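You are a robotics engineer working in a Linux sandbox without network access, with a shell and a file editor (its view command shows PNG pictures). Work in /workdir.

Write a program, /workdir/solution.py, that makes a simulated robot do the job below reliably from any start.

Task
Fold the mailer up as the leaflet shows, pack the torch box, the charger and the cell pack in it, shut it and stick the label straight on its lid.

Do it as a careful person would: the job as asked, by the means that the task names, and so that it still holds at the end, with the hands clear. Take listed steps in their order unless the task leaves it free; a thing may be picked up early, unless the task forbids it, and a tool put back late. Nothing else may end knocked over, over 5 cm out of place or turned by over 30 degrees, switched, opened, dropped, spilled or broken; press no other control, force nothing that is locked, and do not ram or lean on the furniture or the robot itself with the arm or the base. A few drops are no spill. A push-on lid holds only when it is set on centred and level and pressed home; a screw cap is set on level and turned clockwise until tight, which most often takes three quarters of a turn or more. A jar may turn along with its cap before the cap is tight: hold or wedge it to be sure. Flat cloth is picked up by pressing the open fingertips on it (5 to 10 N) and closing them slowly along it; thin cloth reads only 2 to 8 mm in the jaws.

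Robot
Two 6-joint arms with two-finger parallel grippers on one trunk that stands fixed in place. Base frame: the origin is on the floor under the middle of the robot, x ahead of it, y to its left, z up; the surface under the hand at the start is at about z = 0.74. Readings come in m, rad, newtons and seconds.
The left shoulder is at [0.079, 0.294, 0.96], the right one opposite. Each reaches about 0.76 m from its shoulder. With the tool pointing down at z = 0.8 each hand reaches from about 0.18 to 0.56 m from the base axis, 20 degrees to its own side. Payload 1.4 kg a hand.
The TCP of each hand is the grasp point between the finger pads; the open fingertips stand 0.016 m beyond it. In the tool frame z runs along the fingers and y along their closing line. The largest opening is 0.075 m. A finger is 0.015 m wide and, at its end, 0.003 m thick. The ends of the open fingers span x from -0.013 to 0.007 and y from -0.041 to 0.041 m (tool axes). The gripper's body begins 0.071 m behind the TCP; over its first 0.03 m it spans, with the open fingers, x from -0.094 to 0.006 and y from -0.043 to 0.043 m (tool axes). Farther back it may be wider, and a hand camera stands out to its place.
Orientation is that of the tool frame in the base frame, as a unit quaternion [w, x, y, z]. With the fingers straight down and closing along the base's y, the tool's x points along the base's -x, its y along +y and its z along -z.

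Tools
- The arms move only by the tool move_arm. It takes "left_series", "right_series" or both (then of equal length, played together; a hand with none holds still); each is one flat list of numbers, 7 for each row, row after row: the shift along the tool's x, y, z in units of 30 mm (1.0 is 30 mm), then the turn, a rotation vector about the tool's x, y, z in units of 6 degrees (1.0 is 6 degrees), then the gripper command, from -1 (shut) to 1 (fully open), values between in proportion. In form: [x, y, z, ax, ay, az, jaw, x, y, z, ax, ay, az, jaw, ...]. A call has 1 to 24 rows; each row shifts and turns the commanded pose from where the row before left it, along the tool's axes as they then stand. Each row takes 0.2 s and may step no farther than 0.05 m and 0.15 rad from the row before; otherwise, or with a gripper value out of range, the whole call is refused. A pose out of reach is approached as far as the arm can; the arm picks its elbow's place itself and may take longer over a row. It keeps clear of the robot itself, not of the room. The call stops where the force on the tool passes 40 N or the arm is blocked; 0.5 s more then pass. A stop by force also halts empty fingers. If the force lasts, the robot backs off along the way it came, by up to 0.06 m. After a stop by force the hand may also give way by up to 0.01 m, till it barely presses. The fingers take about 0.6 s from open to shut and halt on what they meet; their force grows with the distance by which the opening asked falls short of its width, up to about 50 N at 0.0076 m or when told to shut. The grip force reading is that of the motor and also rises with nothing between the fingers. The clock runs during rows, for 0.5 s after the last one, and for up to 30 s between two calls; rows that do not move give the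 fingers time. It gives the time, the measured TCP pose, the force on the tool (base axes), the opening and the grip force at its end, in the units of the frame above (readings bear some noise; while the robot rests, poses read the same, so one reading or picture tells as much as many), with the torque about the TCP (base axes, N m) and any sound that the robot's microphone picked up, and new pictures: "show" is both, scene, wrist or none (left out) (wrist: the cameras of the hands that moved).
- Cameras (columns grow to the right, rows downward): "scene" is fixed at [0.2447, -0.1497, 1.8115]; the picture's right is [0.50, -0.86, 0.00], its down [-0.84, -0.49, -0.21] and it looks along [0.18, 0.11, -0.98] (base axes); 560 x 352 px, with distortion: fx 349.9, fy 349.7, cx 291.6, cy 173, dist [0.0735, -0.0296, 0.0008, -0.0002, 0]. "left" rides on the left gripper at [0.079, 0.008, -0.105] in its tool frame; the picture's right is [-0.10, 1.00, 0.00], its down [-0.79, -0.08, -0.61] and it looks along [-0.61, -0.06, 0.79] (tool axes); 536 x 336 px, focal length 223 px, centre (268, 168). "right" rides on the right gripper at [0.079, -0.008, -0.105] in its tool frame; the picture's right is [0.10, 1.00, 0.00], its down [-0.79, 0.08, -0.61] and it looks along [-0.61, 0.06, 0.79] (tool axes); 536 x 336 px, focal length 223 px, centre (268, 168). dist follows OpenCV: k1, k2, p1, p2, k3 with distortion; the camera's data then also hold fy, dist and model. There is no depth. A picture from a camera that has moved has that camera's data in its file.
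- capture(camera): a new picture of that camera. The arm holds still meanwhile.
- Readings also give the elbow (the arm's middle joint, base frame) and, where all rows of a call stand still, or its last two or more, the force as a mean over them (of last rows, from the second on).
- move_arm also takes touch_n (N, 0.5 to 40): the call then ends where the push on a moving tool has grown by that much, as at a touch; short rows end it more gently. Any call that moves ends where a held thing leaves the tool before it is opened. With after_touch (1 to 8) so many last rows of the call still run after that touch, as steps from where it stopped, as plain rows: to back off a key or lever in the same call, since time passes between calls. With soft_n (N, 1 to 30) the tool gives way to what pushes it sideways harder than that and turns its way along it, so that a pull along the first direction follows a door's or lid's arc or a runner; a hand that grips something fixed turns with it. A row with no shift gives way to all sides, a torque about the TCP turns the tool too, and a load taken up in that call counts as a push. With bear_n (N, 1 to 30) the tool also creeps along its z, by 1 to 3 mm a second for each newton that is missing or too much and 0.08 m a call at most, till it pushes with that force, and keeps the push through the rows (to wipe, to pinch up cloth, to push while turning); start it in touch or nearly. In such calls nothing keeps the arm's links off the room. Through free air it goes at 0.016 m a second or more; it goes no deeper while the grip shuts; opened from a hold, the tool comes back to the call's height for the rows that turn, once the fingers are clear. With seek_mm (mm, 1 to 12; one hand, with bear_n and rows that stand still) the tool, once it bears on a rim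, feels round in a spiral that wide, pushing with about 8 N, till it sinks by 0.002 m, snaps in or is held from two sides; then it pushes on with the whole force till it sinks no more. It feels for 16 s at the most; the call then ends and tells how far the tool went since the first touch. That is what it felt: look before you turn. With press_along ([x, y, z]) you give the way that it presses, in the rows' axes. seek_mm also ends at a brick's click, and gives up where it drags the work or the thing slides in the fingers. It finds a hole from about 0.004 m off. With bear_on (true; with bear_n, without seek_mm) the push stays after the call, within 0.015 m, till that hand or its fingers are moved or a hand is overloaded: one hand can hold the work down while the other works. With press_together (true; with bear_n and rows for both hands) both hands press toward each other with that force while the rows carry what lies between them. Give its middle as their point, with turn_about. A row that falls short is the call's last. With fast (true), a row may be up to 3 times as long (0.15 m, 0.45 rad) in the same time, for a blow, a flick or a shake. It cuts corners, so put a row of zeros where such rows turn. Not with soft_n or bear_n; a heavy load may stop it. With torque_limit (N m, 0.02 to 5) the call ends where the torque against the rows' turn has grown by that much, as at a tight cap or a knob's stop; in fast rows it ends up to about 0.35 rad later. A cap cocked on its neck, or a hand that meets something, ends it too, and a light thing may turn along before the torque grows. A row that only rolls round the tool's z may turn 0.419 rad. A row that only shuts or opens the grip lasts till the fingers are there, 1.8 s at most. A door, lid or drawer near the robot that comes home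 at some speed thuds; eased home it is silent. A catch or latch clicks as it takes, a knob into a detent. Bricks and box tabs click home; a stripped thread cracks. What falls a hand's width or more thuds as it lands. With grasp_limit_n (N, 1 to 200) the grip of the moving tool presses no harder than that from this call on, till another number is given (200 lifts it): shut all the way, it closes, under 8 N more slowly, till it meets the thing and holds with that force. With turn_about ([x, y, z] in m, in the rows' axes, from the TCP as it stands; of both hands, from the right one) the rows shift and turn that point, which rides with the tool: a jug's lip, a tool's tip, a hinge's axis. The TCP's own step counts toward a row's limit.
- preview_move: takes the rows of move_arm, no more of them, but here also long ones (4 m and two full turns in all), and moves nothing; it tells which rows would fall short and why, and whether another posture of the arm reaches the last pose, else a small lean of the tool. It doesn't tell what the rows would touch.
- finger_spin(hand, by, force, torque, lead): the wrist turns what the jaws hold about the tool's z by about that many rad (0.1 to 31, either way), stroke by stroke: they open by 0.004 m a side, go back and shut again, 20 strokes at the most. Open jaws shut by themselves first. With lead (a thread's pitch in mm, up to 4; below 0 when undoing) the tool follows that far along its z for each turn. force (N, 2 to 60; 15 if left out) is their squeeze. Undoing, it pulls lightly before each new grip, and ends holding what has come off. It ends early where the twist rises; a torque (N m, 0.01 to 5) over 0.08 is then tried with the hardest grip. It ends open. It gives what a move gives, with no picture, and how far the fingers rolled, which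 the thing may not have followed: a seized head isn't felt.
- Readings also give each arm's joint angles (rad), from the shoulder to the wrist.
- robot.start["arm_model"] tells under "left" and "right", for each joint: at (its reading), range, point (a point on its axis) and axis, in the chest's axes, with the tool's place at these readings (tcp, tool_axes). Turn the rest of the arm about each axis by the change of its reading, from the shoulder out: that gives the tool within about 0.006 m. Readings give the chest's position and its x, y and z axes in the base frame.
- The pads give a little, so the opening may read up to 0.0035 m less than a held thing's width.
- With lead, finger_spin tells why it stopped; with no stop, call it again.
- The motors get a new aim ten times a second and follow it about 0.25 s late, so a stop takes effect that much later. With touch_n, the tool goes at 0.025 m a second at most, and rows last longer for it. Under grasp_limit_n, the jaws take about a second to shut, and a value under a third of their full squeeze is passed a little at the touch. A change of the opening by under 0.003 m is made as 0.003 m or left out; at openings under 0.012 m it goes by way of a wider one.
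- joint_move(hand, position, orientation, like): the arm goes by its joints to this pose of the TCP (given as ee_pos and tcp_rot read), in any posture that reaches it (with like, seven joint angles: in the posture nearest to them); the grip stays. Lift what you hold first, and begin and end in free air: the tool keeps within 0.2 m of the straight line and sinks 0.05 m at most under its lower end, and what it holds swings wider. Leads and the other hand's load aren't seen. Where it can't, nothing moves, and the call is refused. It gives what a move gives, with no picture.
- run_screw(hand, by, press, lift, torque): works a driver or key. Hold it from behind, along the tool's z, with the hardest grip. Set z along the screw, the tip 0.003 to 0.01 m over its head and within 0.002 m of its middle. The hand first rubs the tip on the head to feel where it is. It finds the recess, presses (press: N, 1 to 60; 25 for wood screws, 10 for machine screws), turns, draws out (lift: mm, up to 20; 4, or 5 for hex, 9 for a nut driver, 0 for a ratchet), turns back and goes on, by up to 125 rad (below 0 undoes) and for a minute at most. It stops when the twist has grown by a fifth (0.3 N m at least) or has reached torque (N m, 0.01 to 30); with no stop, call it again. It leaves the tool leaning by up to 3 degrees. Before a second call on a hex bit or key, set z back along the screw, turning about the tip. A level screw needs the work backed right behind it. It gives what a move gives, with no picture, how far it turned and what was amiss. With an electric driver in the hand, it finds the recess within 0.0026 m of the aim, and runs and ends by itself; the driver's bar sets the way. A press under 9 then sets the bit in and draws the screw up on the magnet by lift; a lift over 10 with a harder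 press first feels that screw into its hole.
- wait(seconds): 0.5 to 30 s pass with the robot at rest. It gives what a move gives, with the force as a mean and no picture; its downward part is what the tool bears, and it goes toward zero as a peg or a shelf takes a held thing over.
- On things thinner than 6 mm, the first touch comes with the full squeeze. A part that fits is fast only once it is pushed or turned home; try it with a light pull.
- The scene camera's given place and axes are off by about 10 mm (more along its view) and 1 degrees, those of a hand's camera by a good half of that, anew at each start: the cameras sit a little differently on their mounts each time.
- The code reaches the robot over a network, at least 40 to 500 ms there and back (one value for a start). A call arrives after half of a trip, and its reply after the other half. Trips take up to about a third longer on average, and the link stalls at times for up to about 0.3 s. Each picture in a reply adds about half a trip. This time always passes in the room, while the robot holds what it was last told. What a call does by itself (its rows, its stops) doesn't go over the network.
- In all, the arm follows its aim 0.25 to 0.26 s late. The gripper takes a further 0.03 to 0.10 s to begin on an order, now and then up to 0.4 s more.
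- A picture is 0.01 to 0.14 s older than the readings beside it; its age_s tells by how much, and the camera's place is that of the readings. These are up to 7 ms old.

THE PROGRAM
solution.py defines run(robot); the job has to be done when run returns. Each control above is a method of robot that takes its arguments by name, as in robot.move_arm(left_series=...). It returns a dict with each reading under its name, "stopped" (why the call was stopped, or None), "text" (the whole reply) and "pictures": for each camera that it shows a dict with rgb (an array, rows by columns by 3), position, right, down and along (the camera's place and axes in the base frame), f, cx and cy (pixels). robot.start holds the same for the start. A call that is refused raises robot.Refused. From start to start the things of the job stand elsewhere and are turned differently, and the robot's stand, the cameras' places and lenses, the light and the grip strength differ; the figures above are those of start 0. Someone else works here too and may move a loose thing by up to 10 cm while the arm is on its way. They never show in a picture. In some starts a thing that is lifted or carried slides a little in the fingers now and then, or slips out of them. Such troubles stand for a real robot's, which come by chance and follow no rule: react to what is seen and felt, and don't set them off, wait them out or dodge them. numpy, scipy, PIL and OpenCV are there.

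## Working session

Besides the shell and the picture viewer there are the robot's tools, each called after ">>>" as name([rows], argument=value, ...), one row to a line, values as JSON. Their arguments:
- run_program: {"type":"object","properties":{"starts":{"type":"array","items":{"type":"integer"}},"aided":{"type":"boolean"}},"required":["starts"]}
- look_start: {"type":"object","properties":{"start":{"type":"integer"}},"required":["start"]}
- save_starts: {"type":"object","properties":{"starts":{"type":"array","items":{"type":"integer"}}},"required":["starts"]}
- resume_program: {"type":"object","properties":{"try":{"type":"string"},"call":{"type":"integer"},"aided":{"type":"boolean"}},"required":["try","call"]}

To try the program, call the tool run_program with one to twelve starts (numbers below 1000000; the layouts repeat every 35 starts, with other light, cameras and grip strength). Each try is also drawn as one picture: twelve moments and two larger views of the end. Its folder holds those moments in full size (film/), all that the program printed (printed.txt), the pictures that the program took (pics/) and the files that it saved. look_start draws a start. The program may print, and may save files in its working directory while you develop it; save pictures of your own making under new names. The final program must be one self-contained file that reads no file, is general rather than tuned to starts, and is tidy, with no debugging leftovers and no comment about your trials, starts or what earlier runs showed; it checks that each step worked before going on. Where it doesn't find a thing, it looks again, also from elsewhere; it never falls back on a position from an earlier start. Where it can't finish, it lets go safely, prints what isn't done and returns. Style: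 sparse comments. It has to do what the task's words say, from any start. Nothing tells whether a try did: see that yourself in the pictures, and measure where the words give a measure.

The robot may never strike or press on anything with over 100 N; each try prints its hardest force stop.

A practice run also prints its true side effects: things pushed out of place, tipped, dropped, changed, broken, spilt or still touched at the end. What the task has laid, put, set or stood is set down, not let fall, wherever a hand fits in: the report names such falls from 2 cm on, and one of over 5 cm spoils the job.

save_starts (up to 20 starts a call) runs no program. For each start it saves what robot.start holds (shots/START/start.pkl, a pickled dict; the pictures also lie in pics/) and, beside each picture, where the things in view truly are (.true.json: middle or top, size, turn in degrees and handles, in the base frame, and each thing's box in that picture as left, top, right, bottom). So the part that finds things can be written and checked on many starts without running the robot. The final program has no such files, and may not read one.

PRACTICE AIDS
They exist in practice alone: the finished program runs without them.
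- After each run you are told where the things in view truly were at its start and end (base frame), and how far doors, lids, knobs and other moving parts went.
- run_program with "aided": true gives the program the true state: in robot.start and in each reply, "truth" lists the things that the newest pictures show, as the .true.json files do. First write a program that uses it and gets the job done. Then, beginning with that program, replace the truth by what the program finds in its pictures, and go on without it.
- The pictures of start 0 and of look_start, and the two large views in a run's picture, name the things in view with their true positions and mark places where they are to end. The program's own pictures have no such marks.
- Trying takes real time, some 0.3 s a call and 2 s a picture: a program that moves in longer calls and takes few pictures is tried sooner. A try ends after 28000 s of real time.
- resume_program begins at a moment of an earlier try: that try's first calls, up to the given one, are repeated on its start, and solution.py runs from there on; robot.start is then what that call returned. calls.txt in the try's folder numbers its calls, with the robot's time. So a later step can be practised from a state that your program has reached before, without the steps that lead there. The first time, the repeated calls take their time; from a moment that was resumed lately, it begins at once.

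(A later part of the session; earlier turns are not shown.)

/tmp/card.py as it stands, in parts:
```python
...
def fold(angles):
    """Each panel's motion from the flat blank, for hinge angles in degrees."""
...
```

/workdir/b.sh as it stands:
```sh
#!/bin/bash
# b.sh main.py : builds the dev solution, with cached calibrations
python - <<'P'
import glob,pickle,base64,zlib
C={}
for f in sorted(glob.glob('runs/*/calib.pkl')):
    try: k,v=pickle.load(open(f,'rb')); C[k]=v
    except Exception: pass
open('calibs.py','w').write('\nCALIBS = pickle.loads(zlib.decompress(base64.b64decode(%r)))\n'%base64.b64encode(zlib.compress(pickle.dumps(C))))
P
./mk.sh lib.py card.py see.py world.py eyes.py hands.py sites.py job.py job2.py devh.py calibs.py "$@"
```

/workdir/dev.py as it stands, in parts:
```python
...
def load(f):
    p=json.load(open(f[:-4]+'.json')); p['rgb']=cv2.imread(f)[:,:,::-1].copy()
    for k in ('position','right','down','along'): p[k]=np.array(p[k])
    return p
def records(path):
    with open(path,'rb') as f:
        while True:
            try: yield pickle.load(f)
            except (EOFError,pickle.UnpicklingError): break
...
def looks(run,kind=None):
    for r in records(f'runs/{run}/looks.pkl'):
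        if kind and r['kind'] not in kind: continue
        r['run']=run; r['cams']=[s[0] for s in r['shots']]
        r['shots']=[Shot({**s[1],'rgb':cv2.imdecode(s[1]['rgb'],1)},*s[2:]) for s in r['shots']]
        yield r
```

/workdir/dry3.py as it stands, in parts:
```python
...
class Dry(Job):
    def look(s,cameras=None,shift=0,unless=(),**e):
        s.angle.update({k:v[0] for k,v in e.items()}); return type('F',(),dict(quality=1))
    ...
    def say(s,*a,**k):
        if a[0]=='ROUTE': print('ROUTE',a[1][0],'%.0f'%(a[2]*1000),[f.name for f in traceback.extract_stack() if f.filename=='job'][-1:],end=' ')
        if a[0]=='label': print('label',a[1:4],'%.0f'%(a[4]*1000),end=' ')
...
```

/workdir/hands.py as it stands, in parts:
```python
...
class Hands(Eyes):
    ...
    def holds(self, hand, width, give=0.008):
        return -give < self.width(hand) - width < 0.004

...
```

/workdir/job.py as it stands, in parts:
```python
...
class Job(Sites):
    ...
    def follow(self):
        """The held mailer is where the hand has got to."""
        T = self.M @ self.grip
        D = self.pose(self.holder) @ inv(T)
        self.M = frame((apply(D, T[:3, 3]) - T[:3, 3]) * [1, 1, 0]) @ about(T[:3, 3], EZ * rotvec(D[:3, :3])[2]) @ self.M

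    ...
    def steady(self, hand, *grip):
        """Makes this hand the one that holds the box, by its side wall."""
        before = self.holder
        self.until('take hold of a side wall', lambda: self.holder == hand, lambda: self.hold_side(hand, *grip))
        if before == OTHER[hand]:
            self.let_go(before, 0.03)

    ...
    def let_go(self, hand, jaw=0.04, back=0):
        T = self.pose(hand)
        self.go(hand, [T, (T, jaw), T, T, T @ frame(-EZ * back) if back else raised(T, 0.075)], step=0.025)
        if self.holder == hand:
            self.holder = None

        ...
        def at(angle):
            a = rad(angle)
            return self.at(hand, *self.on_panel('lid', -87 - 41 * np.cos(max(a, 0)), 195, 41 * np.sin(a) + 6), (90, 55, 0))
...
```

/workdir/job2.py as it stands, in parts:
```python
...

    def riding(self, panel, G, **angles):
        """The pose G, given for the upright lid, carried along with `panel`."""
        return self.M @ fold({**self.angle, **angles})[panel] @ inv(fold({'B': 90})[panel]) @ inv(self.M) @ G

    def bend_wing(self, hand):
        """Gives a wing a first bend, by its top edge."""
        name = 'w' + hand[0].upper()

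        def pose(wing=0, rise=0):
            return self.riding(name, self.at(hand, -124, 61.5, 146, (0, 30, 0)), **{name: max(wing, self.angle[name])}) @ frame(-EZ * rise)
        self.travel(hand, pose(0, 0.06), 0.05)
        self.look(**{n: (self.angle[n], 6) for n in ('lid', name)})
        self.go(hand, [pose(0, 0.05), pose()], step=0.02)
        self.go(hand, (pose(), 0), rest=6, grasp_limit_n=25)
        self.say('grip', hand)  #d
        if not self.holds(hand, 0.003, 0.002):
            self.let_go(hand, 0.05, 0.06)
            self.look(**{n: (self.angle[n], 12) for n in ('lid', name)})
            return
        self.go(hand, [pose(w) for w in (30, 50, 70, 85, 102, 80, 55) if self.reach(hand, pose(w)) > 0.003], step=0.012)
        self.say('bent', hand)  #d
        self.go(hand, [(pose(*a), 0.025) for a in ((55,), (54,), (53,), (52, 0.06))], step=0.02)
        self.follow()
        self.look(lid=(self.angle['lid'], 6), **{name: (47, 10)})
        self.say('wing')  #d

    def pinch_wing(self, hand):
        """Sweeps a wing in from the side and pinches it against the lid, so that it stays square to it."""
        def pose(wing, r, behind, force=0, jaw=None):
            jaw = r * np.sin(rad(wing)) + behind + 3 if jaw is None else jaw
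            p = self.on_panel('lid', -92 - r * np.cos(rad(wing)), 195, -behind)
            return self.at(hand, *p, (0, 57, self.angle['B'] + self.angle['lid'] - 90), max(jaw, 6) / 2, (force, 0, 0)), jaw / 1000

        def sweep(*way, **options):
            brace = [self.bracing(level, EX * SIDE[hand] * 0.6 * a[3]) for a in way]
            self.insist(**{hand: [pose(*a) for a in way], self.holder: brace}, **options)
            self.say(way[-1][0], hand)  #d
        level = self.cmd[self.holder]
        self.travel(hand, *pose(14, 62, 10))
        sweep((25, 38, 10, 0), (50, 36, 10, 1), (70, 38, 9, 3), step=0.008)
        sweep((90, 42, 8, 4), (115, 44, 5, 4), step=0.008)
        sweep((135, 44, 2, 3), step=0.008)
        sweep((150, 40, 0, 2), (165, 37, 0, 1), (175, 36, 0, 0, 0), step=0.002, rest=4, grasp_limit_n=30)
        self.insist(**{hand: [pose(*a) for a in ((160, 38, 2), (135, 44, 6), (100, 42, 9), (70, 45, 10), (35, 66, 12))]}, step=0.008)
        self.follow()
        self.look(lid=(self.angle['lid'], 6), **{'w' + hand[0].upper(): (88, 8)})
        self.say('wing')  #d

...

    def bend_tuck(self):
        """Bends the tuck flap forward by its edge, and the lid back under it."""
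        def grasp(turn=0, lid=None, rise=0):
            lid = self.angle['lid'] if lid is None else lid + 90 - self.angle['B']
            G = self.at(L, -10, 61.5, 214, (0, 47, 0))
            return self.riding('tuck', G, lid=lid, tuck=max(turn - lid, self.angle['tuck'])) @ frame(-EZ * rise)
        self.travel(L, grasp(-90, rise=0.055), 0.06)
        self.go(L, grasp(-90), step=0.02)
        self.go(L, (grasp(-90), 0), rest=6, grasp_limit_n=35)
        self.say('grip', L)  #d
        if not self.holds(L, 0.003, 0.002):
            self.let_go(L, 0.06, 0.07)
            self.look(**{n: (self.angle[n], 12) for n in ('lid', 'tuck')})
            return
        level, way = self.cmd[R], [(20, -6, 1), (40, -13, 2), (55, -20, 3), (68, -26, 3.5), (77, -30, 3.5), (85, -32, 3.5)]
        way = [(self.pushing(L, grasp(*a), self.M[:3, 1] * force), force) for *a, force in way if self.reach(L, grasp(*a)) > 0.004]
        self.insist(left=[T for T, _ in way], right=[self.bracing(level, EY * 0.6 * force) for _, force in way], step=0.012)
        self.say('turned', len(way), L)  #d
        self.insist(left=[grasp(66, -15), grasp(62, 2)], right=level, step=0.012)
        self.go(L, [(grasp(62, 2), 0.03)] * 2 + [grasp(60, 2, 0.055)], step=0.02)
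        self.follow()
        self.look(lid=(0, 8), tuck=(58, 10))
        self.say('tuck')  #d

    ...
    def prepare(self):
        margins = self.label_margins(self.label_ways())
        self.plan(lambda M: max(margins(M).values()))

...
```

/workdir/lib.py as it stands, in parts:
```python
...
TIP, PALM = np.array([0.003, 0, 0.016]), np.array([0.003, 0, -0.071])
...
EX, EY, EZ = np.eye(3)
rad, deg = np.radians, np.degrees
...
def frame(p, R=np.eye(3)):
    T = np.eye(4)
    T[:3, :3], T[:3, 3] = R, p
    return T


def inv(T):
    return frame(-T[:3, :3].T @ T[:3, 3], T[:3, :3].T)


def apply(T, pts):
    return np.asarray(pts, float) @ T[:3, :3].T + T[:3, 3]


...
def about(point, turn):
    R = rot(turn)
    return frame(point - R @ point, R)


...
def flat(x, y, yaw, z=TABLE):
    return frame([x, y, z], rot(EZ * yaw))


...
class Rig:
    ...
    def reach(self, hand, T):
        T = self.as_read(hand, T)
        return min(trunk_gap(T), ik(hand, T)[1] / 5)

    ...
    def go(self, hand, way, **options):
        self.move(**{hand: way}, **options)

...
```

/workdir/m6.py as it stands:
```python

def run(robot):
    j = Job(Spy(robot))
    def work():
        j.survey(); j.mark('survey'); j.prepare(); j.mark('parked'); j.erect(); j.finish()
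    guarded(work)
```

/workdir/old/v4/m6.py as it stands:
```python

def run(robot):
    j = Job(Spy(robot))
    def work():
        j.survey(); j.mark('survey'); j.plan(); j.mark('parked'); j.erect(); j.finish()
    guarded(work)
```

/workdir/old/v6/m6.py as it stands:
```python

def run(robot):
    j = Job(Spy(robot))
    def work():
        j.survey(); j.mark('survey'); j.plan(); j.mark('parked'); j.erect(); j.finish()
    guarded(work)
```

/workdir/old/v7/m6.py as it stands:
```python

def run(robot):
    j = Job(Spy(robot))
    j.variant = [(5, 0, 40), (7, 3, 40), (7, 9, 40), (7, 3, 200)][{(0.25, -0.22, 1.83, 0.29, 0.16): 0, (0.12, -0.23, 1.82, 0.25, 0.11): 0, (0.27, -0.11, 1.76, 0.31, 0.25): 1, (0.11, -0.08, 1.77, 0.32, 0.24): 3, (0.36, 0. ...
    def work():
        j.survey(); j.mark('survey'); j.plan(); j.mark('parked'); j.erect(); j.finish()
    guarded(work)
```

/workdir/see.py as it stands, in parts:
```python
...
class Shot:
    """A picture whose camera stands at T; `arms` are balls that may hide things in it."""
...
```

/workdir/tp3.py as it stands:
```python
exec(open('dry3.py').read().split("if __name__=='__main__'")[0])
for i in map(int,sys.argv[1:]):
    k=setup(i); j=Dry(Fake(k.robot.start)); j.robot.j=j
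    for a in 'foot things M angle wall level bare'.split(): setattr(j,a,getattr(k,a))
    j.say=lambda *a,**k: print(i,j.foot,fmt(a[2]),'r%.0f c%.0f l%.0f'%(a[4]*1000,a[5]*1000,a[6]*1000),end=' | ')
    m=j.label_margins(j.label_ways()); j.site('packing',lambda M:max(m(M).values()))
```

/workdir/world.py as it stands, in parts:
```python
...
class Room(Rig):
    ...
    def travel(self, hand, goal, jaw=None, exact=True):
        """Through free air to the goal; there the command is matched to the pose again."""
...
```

```bash
cd /workdir
cat dev.py; ls -la runs/104_start1/ | head -30; du -sh runs; df -h . | tail -1; nproc; free -g | head -2
```

```text
import json,pickle,glob,sys,os,time
os.environ['OMP_NUM_THREADS']=os.environ['OPENBLAS_NUM_THREADS']='1'
for _f in ('lib.py','card.py','see.py'): exec(compile(open(_f).read(),_f,'exec'))
np.set_printoptions(precision=4,suppress=True,linewidth=170)
def load(f):
    p=json.load(open(f[:-4]+'.json')); p['rgb']=cv2.imread(f)[:,:,::-1].copy()
    for k in ('position','right','down','along'): p[k]=np.array(p[k])
    return p
def records(path):
    with open(path,'rb') as f:
        while True:
            try: yield pickle.load(f)
            except (EOFError,pickle.UnpicklingError): break
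def replies(run):
    out=list(records(f'runs/{run}/replies.pkl'))
    for r in out:
        for p in r['pictures'].values(): p['rgb']=cv2.imdecode(p['rgb'],1)
    return out
def truth(r): return {t['name']:t for t in (r['truth']['things'] if isinstance(r['truth'],dict) else r['truth'])}
def trueM(r):
    t=truth(r)['mailer']; return flat(*t['centre'][:2],rad(t['yaw']))
def overlay(shot,G=None):
    im=np.uint8(shot.rgb-1)[:,:,::-1].copy()
    if G is not None:
        panel,X,px,n,free=shot.edges(G)
        if len(panel):
            d,w=shot.seek(px,n,free,3)
            for p,r,ww,f in zip(px,d,w,free): cv2.circle(im,tuple(int(round(v)) for v in p),1,((0,255,0) if f else (0,255,255)) if ww and abs(r)<1.5 else (0,0,255) if f else (255,0,0),-1)
    return im
def sheet(ims,cols,name='v/m.png',scale=1):
    ims=[cv2.resize(i,(int(536*scale),int(336*scale)),interpolation=cv2.INTER_AREA) for i in ims]
    ims+=[ims[0]*0]*(-len(ims)%cols)
    cv2.imwrite(name,np.vstack([np.hstack(ims[i:i+cols]) for i in range(0,len(ims),cols)]))
def looks(run,kind=None):
    for r in records(f'runs/{run}/looks.pkl'):
        if kind and r['kind'] not in kind: continue
        r['run']=run; r['cams']=[s[0] for s in r['shots']]
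        r['shots']=[Shot({**s[1],'rgb':cv2.imdecode(s[1]['rgb'],1)},*s[2:]) for s in r['shots']]
        yield r
total 46252
drwxr-xr-x   4 agent agent     4096 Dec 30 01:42 .
drwxr-xr-x 144 agent agent     4096 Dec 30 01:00 ..
-rw-r--r--   1 agent agent      691 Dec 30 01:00 calib.pkl
-rw-r--r--   1 agent agent    11974 Jan  1  1970 calls.txt
-rw-r--r--   1 agent agent   315562 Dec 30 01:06 ck_back.pkl
-rw-r--r--   1 agent agent   315774 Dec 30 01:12 ck_ears.pkl
-rw-r--r--   1 agent agent   315734 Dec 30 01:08 ck_front.pkl
-rw-r--r--   1 agent agent   315957 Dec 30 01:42 ck_label.pkl
-rw-r--r--   1 agent agent   315750 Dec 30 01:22 ck_left.pkl
-rw-r--r--   1 agent agent   315757 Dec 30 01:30 ck_packed.pkl
-rw-r--r--   1 agent agent   315588 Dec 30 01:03 ck_parked.pkl
-rw-r--r--   1 agent agent   315776 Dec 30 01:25 ck_right.pkl
-rw-r--r--   1 agent agent   315972 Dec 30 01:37 ck_shut.pkl
-rw-r--r--   1 agent agent    94434 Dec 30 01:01 ck_survey.pkl
-rw-r--r--   1 agent agent   315743 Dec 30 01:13 ck_upright.pkl
drwxr-xr-x   2 agent agent     4096 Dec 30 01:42 film
-rw-r--r--   1 agent agent  1540592 Jan  1  1970 film.png
-rw-r--r--   1 agent agent    24254 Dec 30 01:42 log.txt
-rw-r--r--   1 agent agent 42330772 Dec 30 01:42 looks.pkl
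drwxr-xr-x   2 agent agent    16384 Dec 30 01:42 pics
-rw-r--r--   1 agent agent        0 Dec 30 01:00 printed.txt
-rw-r--r--   1 agent agent   114101 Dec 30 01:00 solution.py
2.9G	runs
/dev/vda        252G  4.5G   77G   6% /
2
               total        used        free      shared  buff/cache   available
Mem:               3           0           3           0           0           3
```

```bash
cd /workdir && (python dry3.py 1 9 6 > /tmp/a.txt 2>&1 & python dry3.py 31 30 12 > /tmp/b.txt 2>&1; wait); cat /tmp/a.txt /tmp/b.txt | cut -c1-600
```

```text
1 label ((-1, 0), 45, 88) 31 {'bend_wing.r': -36, 'bend_wing.l': -34, 'bend_tuck.l': -28} calls 275 rows 2636 cpu 26
9 label ((-1, 10), 35, 88) 33 {'bend_wing.r': -42, 'bend_wing.l': -19, 'bend_tuck.l': -32} calls 275 rows 2666 cpu 24
6 label ((1, 0), 35, 72) 22 {'bend_wing.r': -62} calls 306 rows 3050 cpu 26
31 ROUTE l 12 ['tip_over'] label ((-1, 0), 72, 88) 28 {'fold_ear.r': 2, 'roll_side.l': 3, 'pack.r': 1, 'bend_wing.r': 2, 'bend_wing.l': -41, 'bend_tuck.l': -46} calls 287 rows 2777 cpu 32
30 ROUTE l 3 ['bend_tuck'] label ((-1, 30), 35, 80) 27 {'bend_wing.r': -37, 'bend_wing.l': -15, 'bend_tuck.l': -19} calls 282 rows 2611 cpu 22
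12 label ((-1, -20), 35, 88) 11 ROUTE r 4 ['lay_label'] {'bend_wing.r': -36, 'bend_wing.l': -34, 'bend_tuck.l': -28} calls 275 rows 2620 cpu 27
```

```bash
cd /workdir && python - <<'E'
def sub(f,a,b,n=1):
    s=open(f).read(); assert s.count(a)>=1,(f,a); open(f,'w').write(s.replace(a,b) if n==0 else s.replace(a,b,n))
def between(f,a,b,new):
    s=open(f).read(); i=s.index(a); k=s.index(b,i); open(f,'w').write(s[:i]+new+s[k:])
between('job2.py','    def riding(','    def pinch_wing(','''    def riding(self, panel, G, **angles):
        """The pose G, given for the upright lid, carried along with `panel`."""
        return self.M @ fold({**self.angle, **angles})[panel] @ inv(fold({'B': 90})[panel]) @ inv(self.M) @ G

    def grip_edge(self, hand, panel, G, jaw):
        """Takes a panel of the standing lid from above, with fingers that never lean toward the robot."""
        def pose(rise=0):
            T = self.riding(panel, G)
            back = max(0.03 - T[:3, 2] @ self.M[:3, 1], 0) if T[:3, 1] @ self.M[:3, 1] > 0.95 else 0
            return about(apply(T, TIP), self.M[:3, 0] * back) @ T @ frame(-EZ * rise)
        self.travel(hand, pose(0.055), jaw)
        self.look(**{name: (self.angle[name], 6) for name in ('lid', panel)})
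        self.go(hand, [pose(0.05), pose()], step=0.02)
        self.go(hand, (pose(), 0), rest=6, grasp_limit_n=32)
        self.say('grip', hand)  #d
        if not self.holds(hand, 0.003, 0.002):
            self.let_go(hand, jaw, 0.055)
            self.look(**{name: (self.angle[name], 12) for name in ('lid', panel)})
            return False
        return True

    def bend_wing(self, hand):
        """Gives a wing a first bend, by its top edge."""
        name, G = 'w' + hand[0].upper(), lambda: self.at(hand, -124, 61.5, 146, (0, 30, 0))
        pose = lambda wing, rise=0: self.riding(name, G(), B=90, lid=0, **{name: wing}) @ frame(-EZ * rise)
        if self.grip_edge(hand, name, G(), 0.05):
            self.go(hand, [pose(w) for w in (35, 50, 70, 85, 102, 80, 55) if self.reach(hand, pose(w)) > 0.003], step=0.012)
            self.say('bent', hand)  #d
            self.go(hand, [(pose(*a), 0.025) for a in ((55,), (54,), (53,), (52, 0.06))], step=0.02)
            self.follow()
            self.look(lid=(0, 6), **{name: (47, 10)})
            self.say('wing')  #d

''')
between('job2.py','    def bend_tuck(','        level, way = self.cmd[R]','''    def bend_tuck(self):
        """Bends the tuck flap forward by its edge, and the lid back under it."""
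        G = lambda: self.at(L, -10, 61.5, 214, (0, 47, 0))
        grasp = lambda turn, lid, rise=0: self.riding('tuck', G(), B=90, lid=lid, tuck=turn - lid) @ frame(-EZ * rise)
        if not self.grip_edge(L, 'tuck', G(), 0.06):
            return
''')
sub('job2.py',"[(20, -6, 1), (40, -13, 2), (55, -20, 3),","[(40, -13, 2), (55, -20, 3),")
E
(python dry3.py 1 9 6 > /tmp/a.txt 2>&1 & python dry3.py 31 30 12 > /tmp/b.txt 2>&1; wait); cat /tmp/a.txt /tmp/b.txt | cut -c1-600
```

```text
1 label ((-1, 0), 45, 88) 31 {'bend_wing.r': -26} calls 275 rows 2615 cpu 24
9 label ((-1, 10), 35, 88) 33 {'bend_wing.r': -40} calls 274 rows 2648 cpu 28
6 label ((1, 0), 35, 72) 22 {'bend_wing.r': -60} calls 306 rows 3038 cpu 29
31 ROUTE l 12 ['tip_over'] label ((-1, 0), 72, 88) 28 {'fold_ear.r': 2, 'roll_side.l': 3, 'pack.r': 1} calls 287 rows 2765 cpu 31
30 label ((-1, 30), 35, 80) 27 {'bend_wing.r': -35} calls 282 rows 2613 cpu 23
12 label ((-1, -20), 35, 88) 11 ROUTE r 4 ['lay_label'] {'bend_wing.r': -26} calls 275 rows 2600 cpu 31
```

```bash
cd /workdir && sed -i 's/back = max(0.03 - T\[:3, 2\] @ self.M\[:3, 1\], 0) if .*$/back = max(0.03 - T[:3, 2] @ self.M[:3, 1], 0)/' job2.py && (python dry3.py 1 9 > /tmp/a.txt 2>&1 & python dry3.py 6 30 > /tmp/b.txt 2>&1; wait); cat /tmp/a.txt /tmp/b.txt | cut -c1-600
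cat > pe.py <<'E'
# perception harness: loads the recorded looks with their truth
exec(open('dev.py').read())
SHORT=eval(open('devh.py').read().split('SHORT=')[1].split('\n')[0])
def gauge_of(run):
    for n in ('survey','parked','back'):
        if os.path.exists(f'runs/{run}/ck_{n}.pkl'): return pickle.load(open(f'runs/{run}/ck_{n}.pkl','rb'))[2]['gauge']
def truth_of(r,g):
    t=r['truth']; m=t.get('mailer'); angle={v:t['mailer '+k]['now'] for k,v in SHORT.items() if 'mailer '+k in t}
    if not m: return None,angle
    angle['floor']=m['tilt']
    return g@flat(*m['centre'][:2],rad(m['yaw']))@frame(-EY*.0615*(1-np.cos(rad(m['tilt'])))),angle
def cases(run,kinds=('look',),want=lambda r:True):
    g=gauge_of(run)
    for r in records(f'runs/{run}/looks.pkl'):
        if r['kind'] not in kinds: continue
        r['tM'],r['ta']=truth_of(r,g); r['g']=g; r['run']=run
        if not want(r): continue
        r['cams']=[s[0] for s in r['shots']]
        r['shots']=[Shot({**s[1],'rgb':cv2.imdecode(s[1]['rgb'],1)},*s[2:]) for s in r['shots']]
        yield r
def runs(*pre): return sorted(os.path.basename(os.path.dirname(f)) for p in pre for f in glob.glob(f'runs/{p}*/looks.pkl'))
E
grep -h "look #" runs/104_start*/log.txt | wc -l; grep -h -B1 OVERRIDE runs/104_start*/log.txt | grep look | sed 's/ *look //' | cut -c1-90 | paste - - | column -t -s$'\t' | head -70
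```

```text
1 label ((-1, 0), 45, 88) 31 {} calls 275 rows 2613 cpu 24
9 label ((-1, 10), 35, 88) 33 {} calls 274 rows 2644 cpu 29
6 label ((1, 0), 35, 72) 22 {} calls 306 rows 3034 cpu 28
30 label ((-1, 30), 35, 80) 27 {} calls 282 rows 2609 cpu 25
412bash: column: command not found
```

```bash
cd /workdir && ./b.sh m6.py
```

```text
built
```

>>> run_program(starts=[4,9,12,10,2,31,21,7,17,11,30,6], aided=true)

```text
start 4: the program ran to its end; ended at 721 s after 406 calls; force stops 0; side effects: sp mailer front is still touched; picture: runs/105_start4/film.png
truly, at the start (base frame, m): mailer middle [0.496, 0.15, 0.741], turned 121.0 degrees; torch box middle [0.302, 0.296, 0.753], turned -10.0 degrees; mailer inside top [0.493, 0.148, 0.743], turned 121.0 degrees; charger middle [0.577, 0.391, 0.751], turned -52.0 degrees; cell pack middle [0.285, -0.137, 0.752], turned 34.0 degrees; label middle [0.506, -0.225, 0.815], turned -78.0 degrees; mailer tuck flap middle [0.262, 0.011, 0.741], turned to -0.0 degrees (shut 90.0, open 0.0); mailer right back ear middle [0.355, 0.208, 0.741], turned to 0.0 degrees (shut 90.0, open 0.0); mailer lid middle [0.338, 0.056, 0.741], turned to -0.0 degrees (shut 90.0, open 0.0); mailer left lid wing middle [0.393, -0.04, 0.741], turned to 0.0 degrees (shut 90.0, open 0.0); mailer right lid wing middle [0.28, 0.15, 0.741], turned to 0.0 degrees (shut 90.0, open 0.0); mailer right inner wall middle [0.394, 0.321, 0.741], turned to 0.0 degrees (shut 90.0, open 0.0); mailer right wall top middle [0.412, 0.292, 0.741], turned to 0.0 degrees (shut 90.0, open 0.0); mailer right outer wall middle [0.43, 0.262, 0.741], turned to 0.0 degrees (shut 90.0, open 0.0); mailer back wall middle [0.416, 0.102, 0.741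], turned to -0.0 degrees (shut 90.0, open 0.0); mailer left back ear middle [0.48, -0.002, 0.741], turned to 0.0 degrees (shut 90.0, open 0.0)
truly, at the end (base frame, m): mailer middle [0.411, 0.079, 0.743], turned -106.0 degrees; torch box middle [0.341, 0.504, 0.753], turned -46.0 degrees; mailer inside top [0.414, 0.078, 0.745], turned -106.0 degrees; charger middle [0.559, 0.483, 0.751], turned -68.0 degrees; cell pack middle [0.356, -0.249, 0.752], turned -79.0 degrees; label middle [0.506, -0.225, 0.815], turned -78.0 degrees; mailer right front ear middle [0.352, -0.001, 0.775], turned to 93.7 degrees (shut 90.0, open 0.0); mailer left front ear middle [0.405, 0.18, 0.775], turned to 90.1 degrees (shut 90.0, open 0.0); mailer front wall middle [0.352, 0.096, 0.776], turned to 88.5 degrees (shut 90.0, open 0.0); mailer right outer wall middle [0.374, -0.046, 0.743], turned to 0.6 degrees (shut 90.0, open 0.0); mailer left outer wall middle [0.447, 0.204, 0.743], turned to 0.2 degrees (shut 90.0, open 0.0); mailer right wall top middle [0.364, -0.079, 0.744], turned to -0.0 degrees (shut 90.0, open 0.0); mailer right back ear middle [0.453, -0.032, 0.781], turned to 89.5 degrees (shut 90.0, open 0.0); mailer right inner wall middle [0.355, -0.112, 0.744], turned to -0.1 degrees (shut 90.0, open 0.0); mailer left back ear middle [0.507, 0.153, 0.781], turned to 82.4 degrees (shut 90.0, open 0.0); mailer left inner wall middle [0.467, 0.27, 0.744], turned to -0.0 degrees (shut 90.0, open 0.0)
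truly, parts that move: mailer tuck flap turns from 90 (shut) to 0 (open) degrees: -0 at the start, -4.9 to 2.6 on the way, 2.6 at the end; mailer right back ear turns from 90 (shut) to 0 (open) degrees: 0 at the start, -1.3 to 171.9 on the way, 89.5 at the end; mailer lid turns from 90 (shut) to 0 (open) degrees: -0 at the start, -0 to 64.2 on the way, 38.5 at the end; mailer left lid wing turns from 90 (shut) to 0 (open) degrees: 0 at the start, 0 to 13.9 on the way, 13.7 at the end; mailer right lid wing turns from 90 (shut) to 0 (open) degrees: 0 at the start, 0 to 75.3 on the way, 25.7 at the end; mailer right inner wall turns from 90 (shut) to 0 (open) degrees: 0 at the start, -0.1 to 0 on the way, -0.1 at the end; mailer right wall top turns from 90 (shut) to 0 (open) degrees: 0 at the start, 0 to 0.1 on the way, -0 at the end; mailer right outer wall turns from 90 (shut) to 0 (open) degrees: 0 at the start, 0 to 2.3 on the way, 0.6 at the end
ENDED Stuck('could not set the back wall upright')

start 9: the program ran to its end; ended at 556 s after 348 calls; force stops 1, the hardest at 42 N; side effects: none; picture: runs/105_start9/film.png
truly, at the start (base frame, m): mailer middle [0.335, 0.061, 0.741], turned -92.0 degrees; torch box middle [0.37, 0.479, 0.753], turned -96.0 degrees; mailer inside top [0.339, 0.061, 0.743], turned -92.0 degrees; charger middle [0.268, 0.321, 0.751], turned -28.0 degrees; cell pack middle [0.323, -0.251, 0.752], turned -175.0 degrees; label middle [0.483, -0.166, 0.815], turned -111.0 degrees; mailer right front ear middle [0.24, -0.059, 0.741], turned to -0.0 degrees (shut 90.0, open 0.0); mailer right outer wall middle [0.331, -0.069, 0.741], turned to 0.0 degrees (shut 90.0, open 0.0); mailer right wall top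 middle [0.33, -0.104, 0.741], turned to 0.0 degrees (shut 90.0, open 0.0); mailer right inner wall middle [0.329, -0.138, 0.741], turned to 0.0 degrees (shut 90.0, open 0.0); mailer front wall middle [0.242, 0.063, 0.741], turned to 0.0 degrees (shut 90.0, open 0.0); mailer right back ear middle [0.423, -0.064, 0.741], turned to 0.0 degrees (shut 90.0, open 0.0); mailer left wall top middle [0.339, 0.225, 0.741], turned to 0.0 degrees (shut 90.0, open 0.0); mailer left inner wall middle [0.34, 0.26, 0.741], turned to 0.0 degrees (shut 90.0, open 0.0); mailer left outer wall middle [0.338, 0.191, 0.741], turned to 0.0 degrees (shut 90.0, open 0.0); mailer back wall middle [0.428, 0.058, 0.741], turned to -0.0 degrees (shut 90.0, open 0.0)
truly, at the end (base frame, m): mailer middle [0.424, 0.071, 0.741], turned -85.0 degrees; torch box middle [0.422, 0.103, 0.756], turned -85.0 degrees; mailer inside top [0.428, 0.071, 0.743], turned -85.0 degrees; charger middle [0.277, 0.521, 0.751], turned -10.0 degrees; cell pack middle [0.323, -0.251, 0.752], turned -175.0 degrees; label middle [0.483, -0.166, 0.815], turned -111.0 degrees; black lead middle [0.324, 0.645, 0.743]; black plug middle [0.436, 0.617, 0.746], turned -90.0 degrees; black plug middle [0.436, 0.673, 0.746], turned -90.0 degrees; green plug middle [0.436, 0.732, 0.746], turned -90.0 degrees; label feeder middle [0.516, -0.179, 0.777], turned -111.0 degrees; mailer right lid wing middle [0.494, -0.034, 0.865], turned to -0.0 degrees (shut 90.0, open 0.0); mailer left wall top middle [0.416, 0.166, 0.805], turned to 82.2 degrees (shut 90.0, open 0.0); mailer right wall top middle [0.432, -0.024, 0.805], turned to 81.8 degrees (shut 90.0, open 0.0); mailer left inner wall middle [0.417, 0.162, 0.774], turned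 to 97.1 degrees (shut 90.0, open 0.0); mailer right outer wall middle [0.432, -0.027, 0.773], turned to 89.6 degrees (shut 90.0, open 0.0)
truly, parts that move: mailer right front ear turns from 90 (shut) to 0 (open) degrees: -0 at the start, -0 to 171.4 on the way, 89.5 at the end; mailer right outer wall turns from 90 (shut) to 0 (open) degrees: 0 at the start, -0.1 to 90.4 on the way, 89.6 at the end; mailer right wall top turns from 90 (shut) to 0 (open) degrees: 0 at the start, 0 to 99.1 on the way, 81.8 at the end; mailer right inner wall turns from 90 (shut) to 0 (open) degrees: 0 at the start, 0 to 109.2 on the way, 97.5 at the end; mailer front wall turns from 90 (shut) to 0 (open) degrees: 0 at the start, 0 to 123.3 on the way, 89.2 at the end; mailer right back ear turns from 90 (shut) to 0 (open) degrees: 0 at the start, -1.1 to 172 on the way, 89.6 at the end; mailer left wall top turns from 90 (shut) to 0 (open) degrees: 0 at the start, 0 to 89.4 on the way, 82.2 at the end; mailer left inner wall turns from 90 (shut) to 0 (open) degrees: 0 at the start, 0 to 110.8 on the way, 97.1 at the end
ENDED Stuck('could not pack the charger')

start 12: the program ran to its end; ended at 851 s after 557 calls; force stops 0; side effects: sp mailer right side is still touched; sp mailer right inner is still touched; picture: runs/105_start12/film.png
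truly, at the start (base frame, m): mailer middle [0.386, -0.015, 0.741], turned -125.0 degrees; torch box middle [0.362, 0.207, 0.753], turned 105.0 degrees; mailer inside top [0.39, -0.017, 0.743], turned -125.0 degrees; charger middle [0.484, 0.337, 0.751], turned 22.0 degrees; cell pack middle [0.343, -0.346, 0.752], turned -154.0 degrees; label middle [0.567, -0.434, 0.815], turned -69.0 degrees; mailer right back ear middle [0.392, -0.167, 0.741], turned to 0.0 degrees (shut 90.0, open 0.0); mailer right wall top middle [0.292, -0.15, 0.741], turned to 0.0 degrees (shut 90.0, open 0.0); mailer left front ear middle [0.381, 0.138, 0.741], turned to -0.0 degrees (shut 90.0, open 0.0); mailer right inner wall middle [0.273, -0.178, 0.741], turned to 0.0 degrees (shut 90.0, open 0.0); mailer right outer wall middle [0.312, -0.121, 0.741], turned to 0.0 degrees (shut 90.0, open 0.0); mailer front wall middle [0.31, 0.038, 0.741], turned to 0.0 degrees (shut 90.0, open 0.0); mailer right lid wing middle [0.476, -0.211, 0.741], turned to 0.0 degrees (shut 90.0, open 0.0); mailer left outer wall middle [0.46, 0.092, 0.741], turned to 0.0 degrees (shut 90.0, open 0.0); mailer right front ear middle [0.241, -0.063, 0.741], turned to -0.0 degrees (shut 90.0, open 0.0); mailer left wall top middle [0.48, 0.121, 0.741], turned to 0.0 degrees (shut 90.0, open 0.0)
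truly, at the end (base frame, m): mailer middle [0.42, 0.003, 0.741], turned -90.0 degrees; torch box middle [0.431, 0.055, 0.756], turned 83.0 degrees; mailer inside top [0.424, 0.003, 0.743], turned -90.0 degrees; charger middle [0.431, 0.009, 0.754], turned 88.0 degrees; cell pack middle [0.425, -0.034, 0.755], turned -90.0 degrees; label middle [0.567, -0.434, 0.815], turned -69.0 degrees; mailer right front ear middle [0.387, -0.093, 0.772], turned to 89.6 degrees (shut 90.0, open 0.0); mailer right wall top middle [0.421, -0.093, 0.805], turned to 81.7 degrees (shut 90.0, open 0.0); mailer right outer wall middle [0.421, -0.096, 0.773], turned to 89.7 degrees (shut 90.0, open 0.0); mailer tuck flap middle [0.435, 0.003, 0.934], turned to 55.1 degrees (shut 90.0, open 0.0); mailer right lid wing middle [0.448, -0.083, 0.861], turned to 94.7 degrees (shut 90.0, open 0.0); mailer front wall middle [0.359, 0.002, 0.773], turned to 90.4 degrees (shut 90.0, open 0.0); mailer lid middle [0.471, 0.003, 0.864], turned to 8.4 degrees (shut 90.0, open 0.0); mailer left lid wing middle [0.447, 0.088, 0.861], turned to 94.3 degrees (shut 90.0, open 0.0); mailer left inner wall middle [0.42, 0.094, 0.775], turned to 101.3 degrees (shut 90.0, open 0.0); mailer left wall top middle [0.42, 0.098, 0.805], turned to 77.9 degrees (shut 90.0, open 0.0)
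truly, parts that move: mailer right back ear turns from 90 (shut) to 0 (open) degrees: 0 at the start, -1.2 to 172 on the way, 89.6 at the end; mailer right wall top turns from 90 (shut) to 0 (open) degrees: 0 at the start, 0 to 99.1 on the way, 81.7 at the end; mailer left front ear turns from 90 (shut) to 0 (open) degrees: -0 at the start, -0 to 170.1 on the way, 89.6 at the end; mailer right inner wall turns from 90 (shut) to 0 (open) degrees: 0 at the start, 0 to 110.6 on the way, 98.6 at the end; mailer right outer wall turns from 90 (shut) to 0 (open) degrees: 0 at the start, 0 to 90.4 on the way, 89.7 at the end; mailer front wall turns from 90 (shut) to 0 (open) degrees: 0 at the start, 0 to 124.1 on the way, 90.4 at the end; mailer right lid wing turns from 90 (shut) to 0 (open) degrees: 0 at the start, 0 to 172 on the way, 94.7 at the end; mailer left outer wall turns from 90 (shut) to 0 (open) degrees: 0 at the start, 0 to 90.4 on the way, 89.7 at the end
ENDED Stuck('could not shut the lid')

start 10: the program ran to its end; ended at 938 s after 538 calls; force stops 0; side effects: sp mailer right side is still touched; sp mailer right inner is still touched; picture: runs/105_start10/film.png
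truly, at the start (base frame, m): mailer middle [0.285, 0.095, 0.741], turned -91.0 degrees; torch box middle [0.4, 0.493, 0.753], turned 12.0 degrees; mailer inside top [0.289, 0.095, 0.743], turned -91.0 degrees; charger middle [0.52, 0.38, 0.751], turned -40.0 degrees; cell pack middle [0.265, -0.315, 0.752], turned 119.0 degrees; label middle [0.544, -0.272, 0.815], turned -62.0 degrees; mailer right wall top middle [0.282, -0.07, 0.741], turned to 0.0 degrees (shut 90.0, open 0.0); mailer right inner wall middle [0.282, -0.104, 0.741], turned to 0.0 degrees (shut 90.0, open 0.0); mailer right outer wall middle [0.283, -0.035, 0.741], turned to 0.0 degrees (shut 90.0, open 0.0); mailer right back ear middle [0.375, -0.029, 0.741], turned to 0.0 degrees (shut 90.0, open 0.0); mailer right front ear middle [0.191, -0.025, 0.741], turned to -0.0 degrees (shut 90.0, open 0.0); mailer right lid wing middle [0.469, -0.019, 0.741], turned to 0.0 degrees (shut 90.0, open 0.0); mailer back wall middle [0.379, 0.093, 0.741], turned to -0.0 degrees (shut 90.0, open 0.0); mailer left outer wall middle [0.288, 0.225, 0.741], turned to 0.0 degrees (shut 90.0, open 0.0); mailer left wall top middle [0.289, 0.26, 0.741], turned to 0.0 degrees (shut 90.0, open 0.0); mailer left front ear middle [0.196, 0.219, 0.741], turned to -0.0 degrees (shut 90.0, open 0.0)
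truly, at the end (base frame, m): mailer middle [0.419, 0.011, 0.741], turned -92.0 degrees; torch box middle [0.423, 0.065, 0.756], turned -98.0 degrees; mailer inside top [0.423, 0.011, 0.743], turned -92.0 degrees; charger middle [0.427, 0.019, 0.754], turned -93.0 degrees; cell pack middle [0.424, -0.024, 0.755], turned -91.0 degrees; label middle [0.544, -0.272, 0.815], turned -62.0 degrees; mailer right front ear middle [0.382, -0.083, 0.772], turned to 89.6 degrees (shut 90.0, open 0.0); mailer right wall top middle [0.416, -0.084, 0.805], turned to 82.3 degrees (shut 90.0, open 0.0); mailer right outer wall middle [0.416, -0.088, 0.773], turned to 89.7 degrees (shut 90.0, open 0.0); mailer tuck flap middle [0.444, 0.01, 0.937], turned to 57.1 degrees (shut 90.0, open 0.0); mailer right lid wing middle [0.448, -0.075, 0.863], turned to 94.7 degrees (shut 90.0, open 0.0); mailer front wall middle [0.357, 0.012, 0.773], turned to 89.6 degrees (shut 90.0, open 0.0); mailer back wall middle [0.48, 0.009, 0.773], turned to 91.1 degrees (shut 90.0, open 0.0); mailer lid middle [0.474, 0.009, 0.864], turned to 3.8 degrees (shut 90.0, open 0.0); mailer left lid wing middle [0.453, 0.095, 0.863], turned to 93.7 degrees (shut 90.0, open 0.0); mailer left inner wall middle [0.421, 0.102, 0.775], turned to 98.5 degrees (shut 90.0, open 0.0)
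truly, parts that move: mailer right wall top turns from 90 (shut) to 0 (open) degrees: 0 at the start, 0 to 99.2 on the way, 82.3 at the end; mailer right inner wall turns from 90 (shut) to 0 (open) degrees: 0 at the start, 0 to 109.9 on the way, 98 at the end; mailer right outer wall turns from 90 (shut) to 0 (open) degrees: 0 at the start, 0 to 90.4 on the way, 89.7 at the end; mailer right back ear turns from 90 (shut) to 0 (open) degrees: 0 at the start, -2.5 to 172 on the way, 89.6 at the end; mailer right front ear turns from 90 (shut) to 0 (open) degrees: -0 at the start, -0 to 171.9 on the way, 89.6 at the end; mailer right lid wing turns from 90 (shut) to 0 (open) degrees: 0 at the start, 0 to 172 on the way, 94.7 at the end; mailer back wall turns from 90 (shut) to 0 (open) degrees: -0 at the start, -0 to 135.9 on the way, 91.1 at the end; mailer left outer wall turns from 90 (shut) to 0 (open) degrees: 0 at the start, 0 to 90.4 on the way, 89.6 at the end
ENDED Stuck('could not shut the lid')

start 2: the program ran to its end; ended at 1058 s after 609 calls; force stops 1, the hardest at 40 N; side effects: sp mailer right side is still touched; sp mailer right inner is still touched; sp mailer front is still touched; picture: runs/105_start2/film.png
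truly, at the start (base frame, m): mailer middle [0.336, 0.163, 0.741], turned -119.0 degrees; torch box middle [0.293, 0.424, 0.753], turned 32.0 degrees; mailer inside top [0.339, 0.161, 0.743], turned -119.0 degrees; charger middle [0.584, 0.303, 0.751], turned -155.0 degrees; cell pack middle [0.312, -0.197, 0.752], turned -94.0 degrees; label middle [0.456, -0.188, 0.815], turned -117.0 degrees; mailer right inner wall middle [0.239, -0.012, 0.741], turned to 0.0 degrees (shut 90.0, open 0.0); mailer right wall top middle [0.256, 0.018, 0.741], turned to 0.0 degrees (shut 90.0, open 0.0); mailer left front ear middle [0.315, 0.314, 0.741], turned to -0.0 degrees (shut 90.0, open 0.0); mailer front wall middle [0.255, 0.207, 0.741], turned to 0.0 degrees (shut 90.0, open 0.0); mailer right outer wall middle [0.273, 0.049, 0.741], turned to 0.0 degrees (shut 90.0, open 0.0); mailer right back ear middle [0.357, 0.011, 0.741], turned to 0.0 degrees (shut 90.0, open 0.0); mailer left outer wall middle [0.399, 0.276, 0.741], turned to 0.0 degrees (shut 90.0, open 0.0); mailer left wall top middle [0.416, 0.307, 0.741], turned to 0.0 degrees (shut 90.0, open 0.0); mailer right front ear middle [0.196, 0.1, 0.741], turned to -0.0 degrees (shut 90.0, open 0.0); mailer left inner wall middle [0.432, 0.337, 0.741], turned to 0.0 degrees (shut 90.0, open 0.0)
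truly, at the end (base frame, m): mailer middle [0.42, 0.049, 0.741], turned -87.0 degrees; torch box middle [0.423, 0.101, 0.756], turned -93.0 degrees; mailer inside top [0.424, 0.049, 0.743], turned -87.0 degrees; charger middle [0.424, 0.058, 0.754], turned -87.0 degrees; cell pack middle [0.425, 0.016, 0.755], turned -88.0 degrees; label middle [0.456, -0.188, 0.815], turned -117.0 degrees; mailer right front ear middle [0.39, -0.047, 0.772], turned to 89.6 degrees (shut 90.0, open 0.0); mailer right wall top middle [0.424, -0.046, 0.805], turned to 80.4 degrees (shut 90.0, open 0.0); mailer right outer wall middle [0.425, -0.049, 0.773], turned to 89.7 degrees (shut 90.0, open 0.0); mailer tuck flap middle [0.436, 0.05, 0.935], turned to 56.4 degrees (shut 90.0, open 0.0); mailer right lid wing middle [0.452, -0.035, 0.861], turned to 94.3 degrees (shut 90.0, open 0.0); mailer front wall middle [0.358, 0.046, 0.773], turned to 89.5 degrees (shut 90.0, open 0.0); mailer back wall middle [0.481, 0.052, 0.773], turned to 91.2 degrees (shut 90.0, open 0.0); mailer lid middle [0.471, 0.052, 0.864], turned to 7.5 degrees (shut 90.0, open 0.0); mailer left lid wing middle [0.443, 0.136, 0.861], turned to 93.7 degrees (shut 90.0, open 0.0); label feeder middle [0.488, -0.205, 0.777], turned -117.0 degrees
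truly, parts that move: mailer right inner wall turns from 90 (shut) to 0 (open) degrees: 0 at the start, 0 to 109 on the way, 99.8 at the end; mailer right wall top turns from 90 (shut) to 0 (open) degrees: 0 at the start, 0 to 99.4 on the way, 80.4 at the end; mailer left front ear turns from 90 (shut) to 0 (open) degrees: -0 at the start, -0 to 172 on the way, 89.6 at the end; mailer front wall turns from 90 (shut) to 0 (open) degrees: 0 at the start, 0 to 124.3 on the way, 89.5 at the end; mailer right outer wall turns from 90 (shut) to 0 (open) degrees: 0 at the start, 0 to 90.4 on the way, 89.7 at the end; mailer right back ear turns from 90 (shut) to 0 (open) degrees: 0 at the start, -1.2 to 172 on the way, 89.6 at the end; mailer left outer wall turns from 90 (shut) to 0 (open) degrees: 0 at the start, 0 to 90.5 on the way, 89.8 at the end; mailer left wall top turns from 90 (shut) to 0 (open) degrees: 0 at the start, 0 to 81.2 on the way, 74.5 at the end
ENDED Stuck('could not shut the lid')

start 31: the program ran to its end; ended at 396 s after 228 calls; force stops 0; side effects: sp mailer front is still touched; picture: runs/105_start31/film.png
truly, at the start (base frame, m): mailer middle [0.265, 0.117, 0.741], turned -83.0 degrees; torch box middle [0.315, 0.471, 0.753], turned -140.0 degrees; mailer inside top [0.269, 0.117, 0.743], turned -83.0 degrees; charger middle [0.402, 0.433, 0.751], turned 151.0 degrees; cell pack middle [0.234, -0.168, 0.752], turned 101.0 degrees; label middle [0.363, -0.217, 0.815], turned -53.0 degrees; mailer right outer wall middle [0.282, -0.012, 0.741], turned to 0.0 degrees (shut 90.0, open 0.0); mailer right wall top middle [0.286, -0.047, 0.741], turned to 0.0 degrees (shut 90.0, open 0.0); mailer right inner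 wall middle [0.29, -0.081, 0.741], turned to 0.0 degrees (shut 90.0, open 0.0); mailer right front ear middle [0.19, -0.016, 0.741], turned to -0.0 degrees (shut 90.0, open 0.0); mailer right back ear middle [0.372, 0.007, 0.741], turned to 0.0 degrees (shut 90.0, open 0.0); mailer front wall middle [0.173, 0.105, 0.741], turned to 0.0 degrees (shut 90.0, open 0.0); mailer back wall middle [0.358, 0.128, 0.741], turned to -0.0 degrees (shut 90.0, open 0.0); label feeder middle [0.391, -0.196, 0.777], turned -53.0 degrees; mailer left back ear middle [0.341, 0.25, 0.741], turned to 0.0 degrees (shut 90.0, open 0.0); mailer left outer wall middle [0.249, 0.246, 0.741], turned to 0.0 degrees (shut 90.0, open 0.0)
truly, at the end (base frame, m): mailer middle [0.37, 0.267, 0.745], turned -87.0 degrees; torch box middle [0.328, 0.552, 0.753], turned 114.0 degrees; mailer inside top [0.374, 0.267, 0.746], turned -87.0 degrees; charger middle [0.449, 0.558, 0.751], turned 123.0 degrees; cell pack middle [0.459, -0.337, 0.752], turned -95.0 degrees; label middle [0.363, -0.217, 0.815], turned -53.0 degrees; mailer left front ear middle [0.331, 0.361, 0.771], turned to 89.5 degrees (shut 90.0, open 0.0); mailer right lid wing middle [0.445, 0.174, 0.868], turned to 52.7 degrees (shut 90.0, open 0.0); mailer front wall middle [0.309, 0.265, 0.776], turned to 91.2 degrees (shut 90.0, open 0.0); mailer right back ear middle [0.438, 0.152, 0.782], turned to 27.3 degrees (shut 90.0, open 0.0); mailer left outer wall middle [0.363, 0.397, 0.742], turned to 2.0 degrees (shut 90.0, open 0.0); mailer right outer wall middle [0.377, 0.137, 0.75], turned to -0.0 degrees (shut 90.0, open 0.0); mailer right wall top middle [0.379, 0.102, 0.751], turned to 0.0 degrees (shut 90.0, open 0.0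); mailer left back ear middle [0.412, 0.366, 0.78], turned to 88.9 degrees (shut 90.0, open 0.0); mailer right front ear middle [0.316, 0.143, 0.779], turned to 1.1 degrees (shut 90.0, open 0.0); mailer right inner wall middle [0.381, 0.068, 0.752], turned to 0.0 degrees (shut 90.0, open 0.0)
truly, parts that move: mailer right outer wall turns from 90 (shut) to 0 (open) degrees: 0 at the start, -2.3 to 0.6 on the way, -0 at the end; mailer right wall top turns from 90 (shut) to 0 (open) degrees: 0 at the start, 0 to 0 on the way, 0 at the end; mailer right inner wall turns from 90 (shut) to 0 (open) degrees: 0 at the start, 0 to 0 on the way, 0 at the end; mailer right front ear turns from 90 (shut) to 0 (open) degrees: -0 at the start, -0 to 1.3 on the way, 1.1 at the end; mailer right back ear turns from 90 (shut) to 0 (open) degrees: 0 at the start, -1.9 to 27.3 on the way, 27.3 at the end; mailer front wall turns from 90 (shut) to 0 (open) degrees: 0 at the start, 0 to 114.1 on the way, 91.2 at the end; mailer back wall turns from 90 (shut) to 0 (open) degrees: -0 at the start, -0 to 135.3 on the way, 47 at the end; mailer left back ear turns from 90 (shut) to 0 (open) degrees: 0 at the start, -1.3 to 172 on the way, 88.9 at the end
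ENDED Stuck('could not fold in an ear')

start 21: the program ran to its end; ended at 1280 s after 751 calls; force stops 0; side effects: sp mailer right side is still touched; sp mailer right inner is still touched; picture: runs/105_start21/film.png
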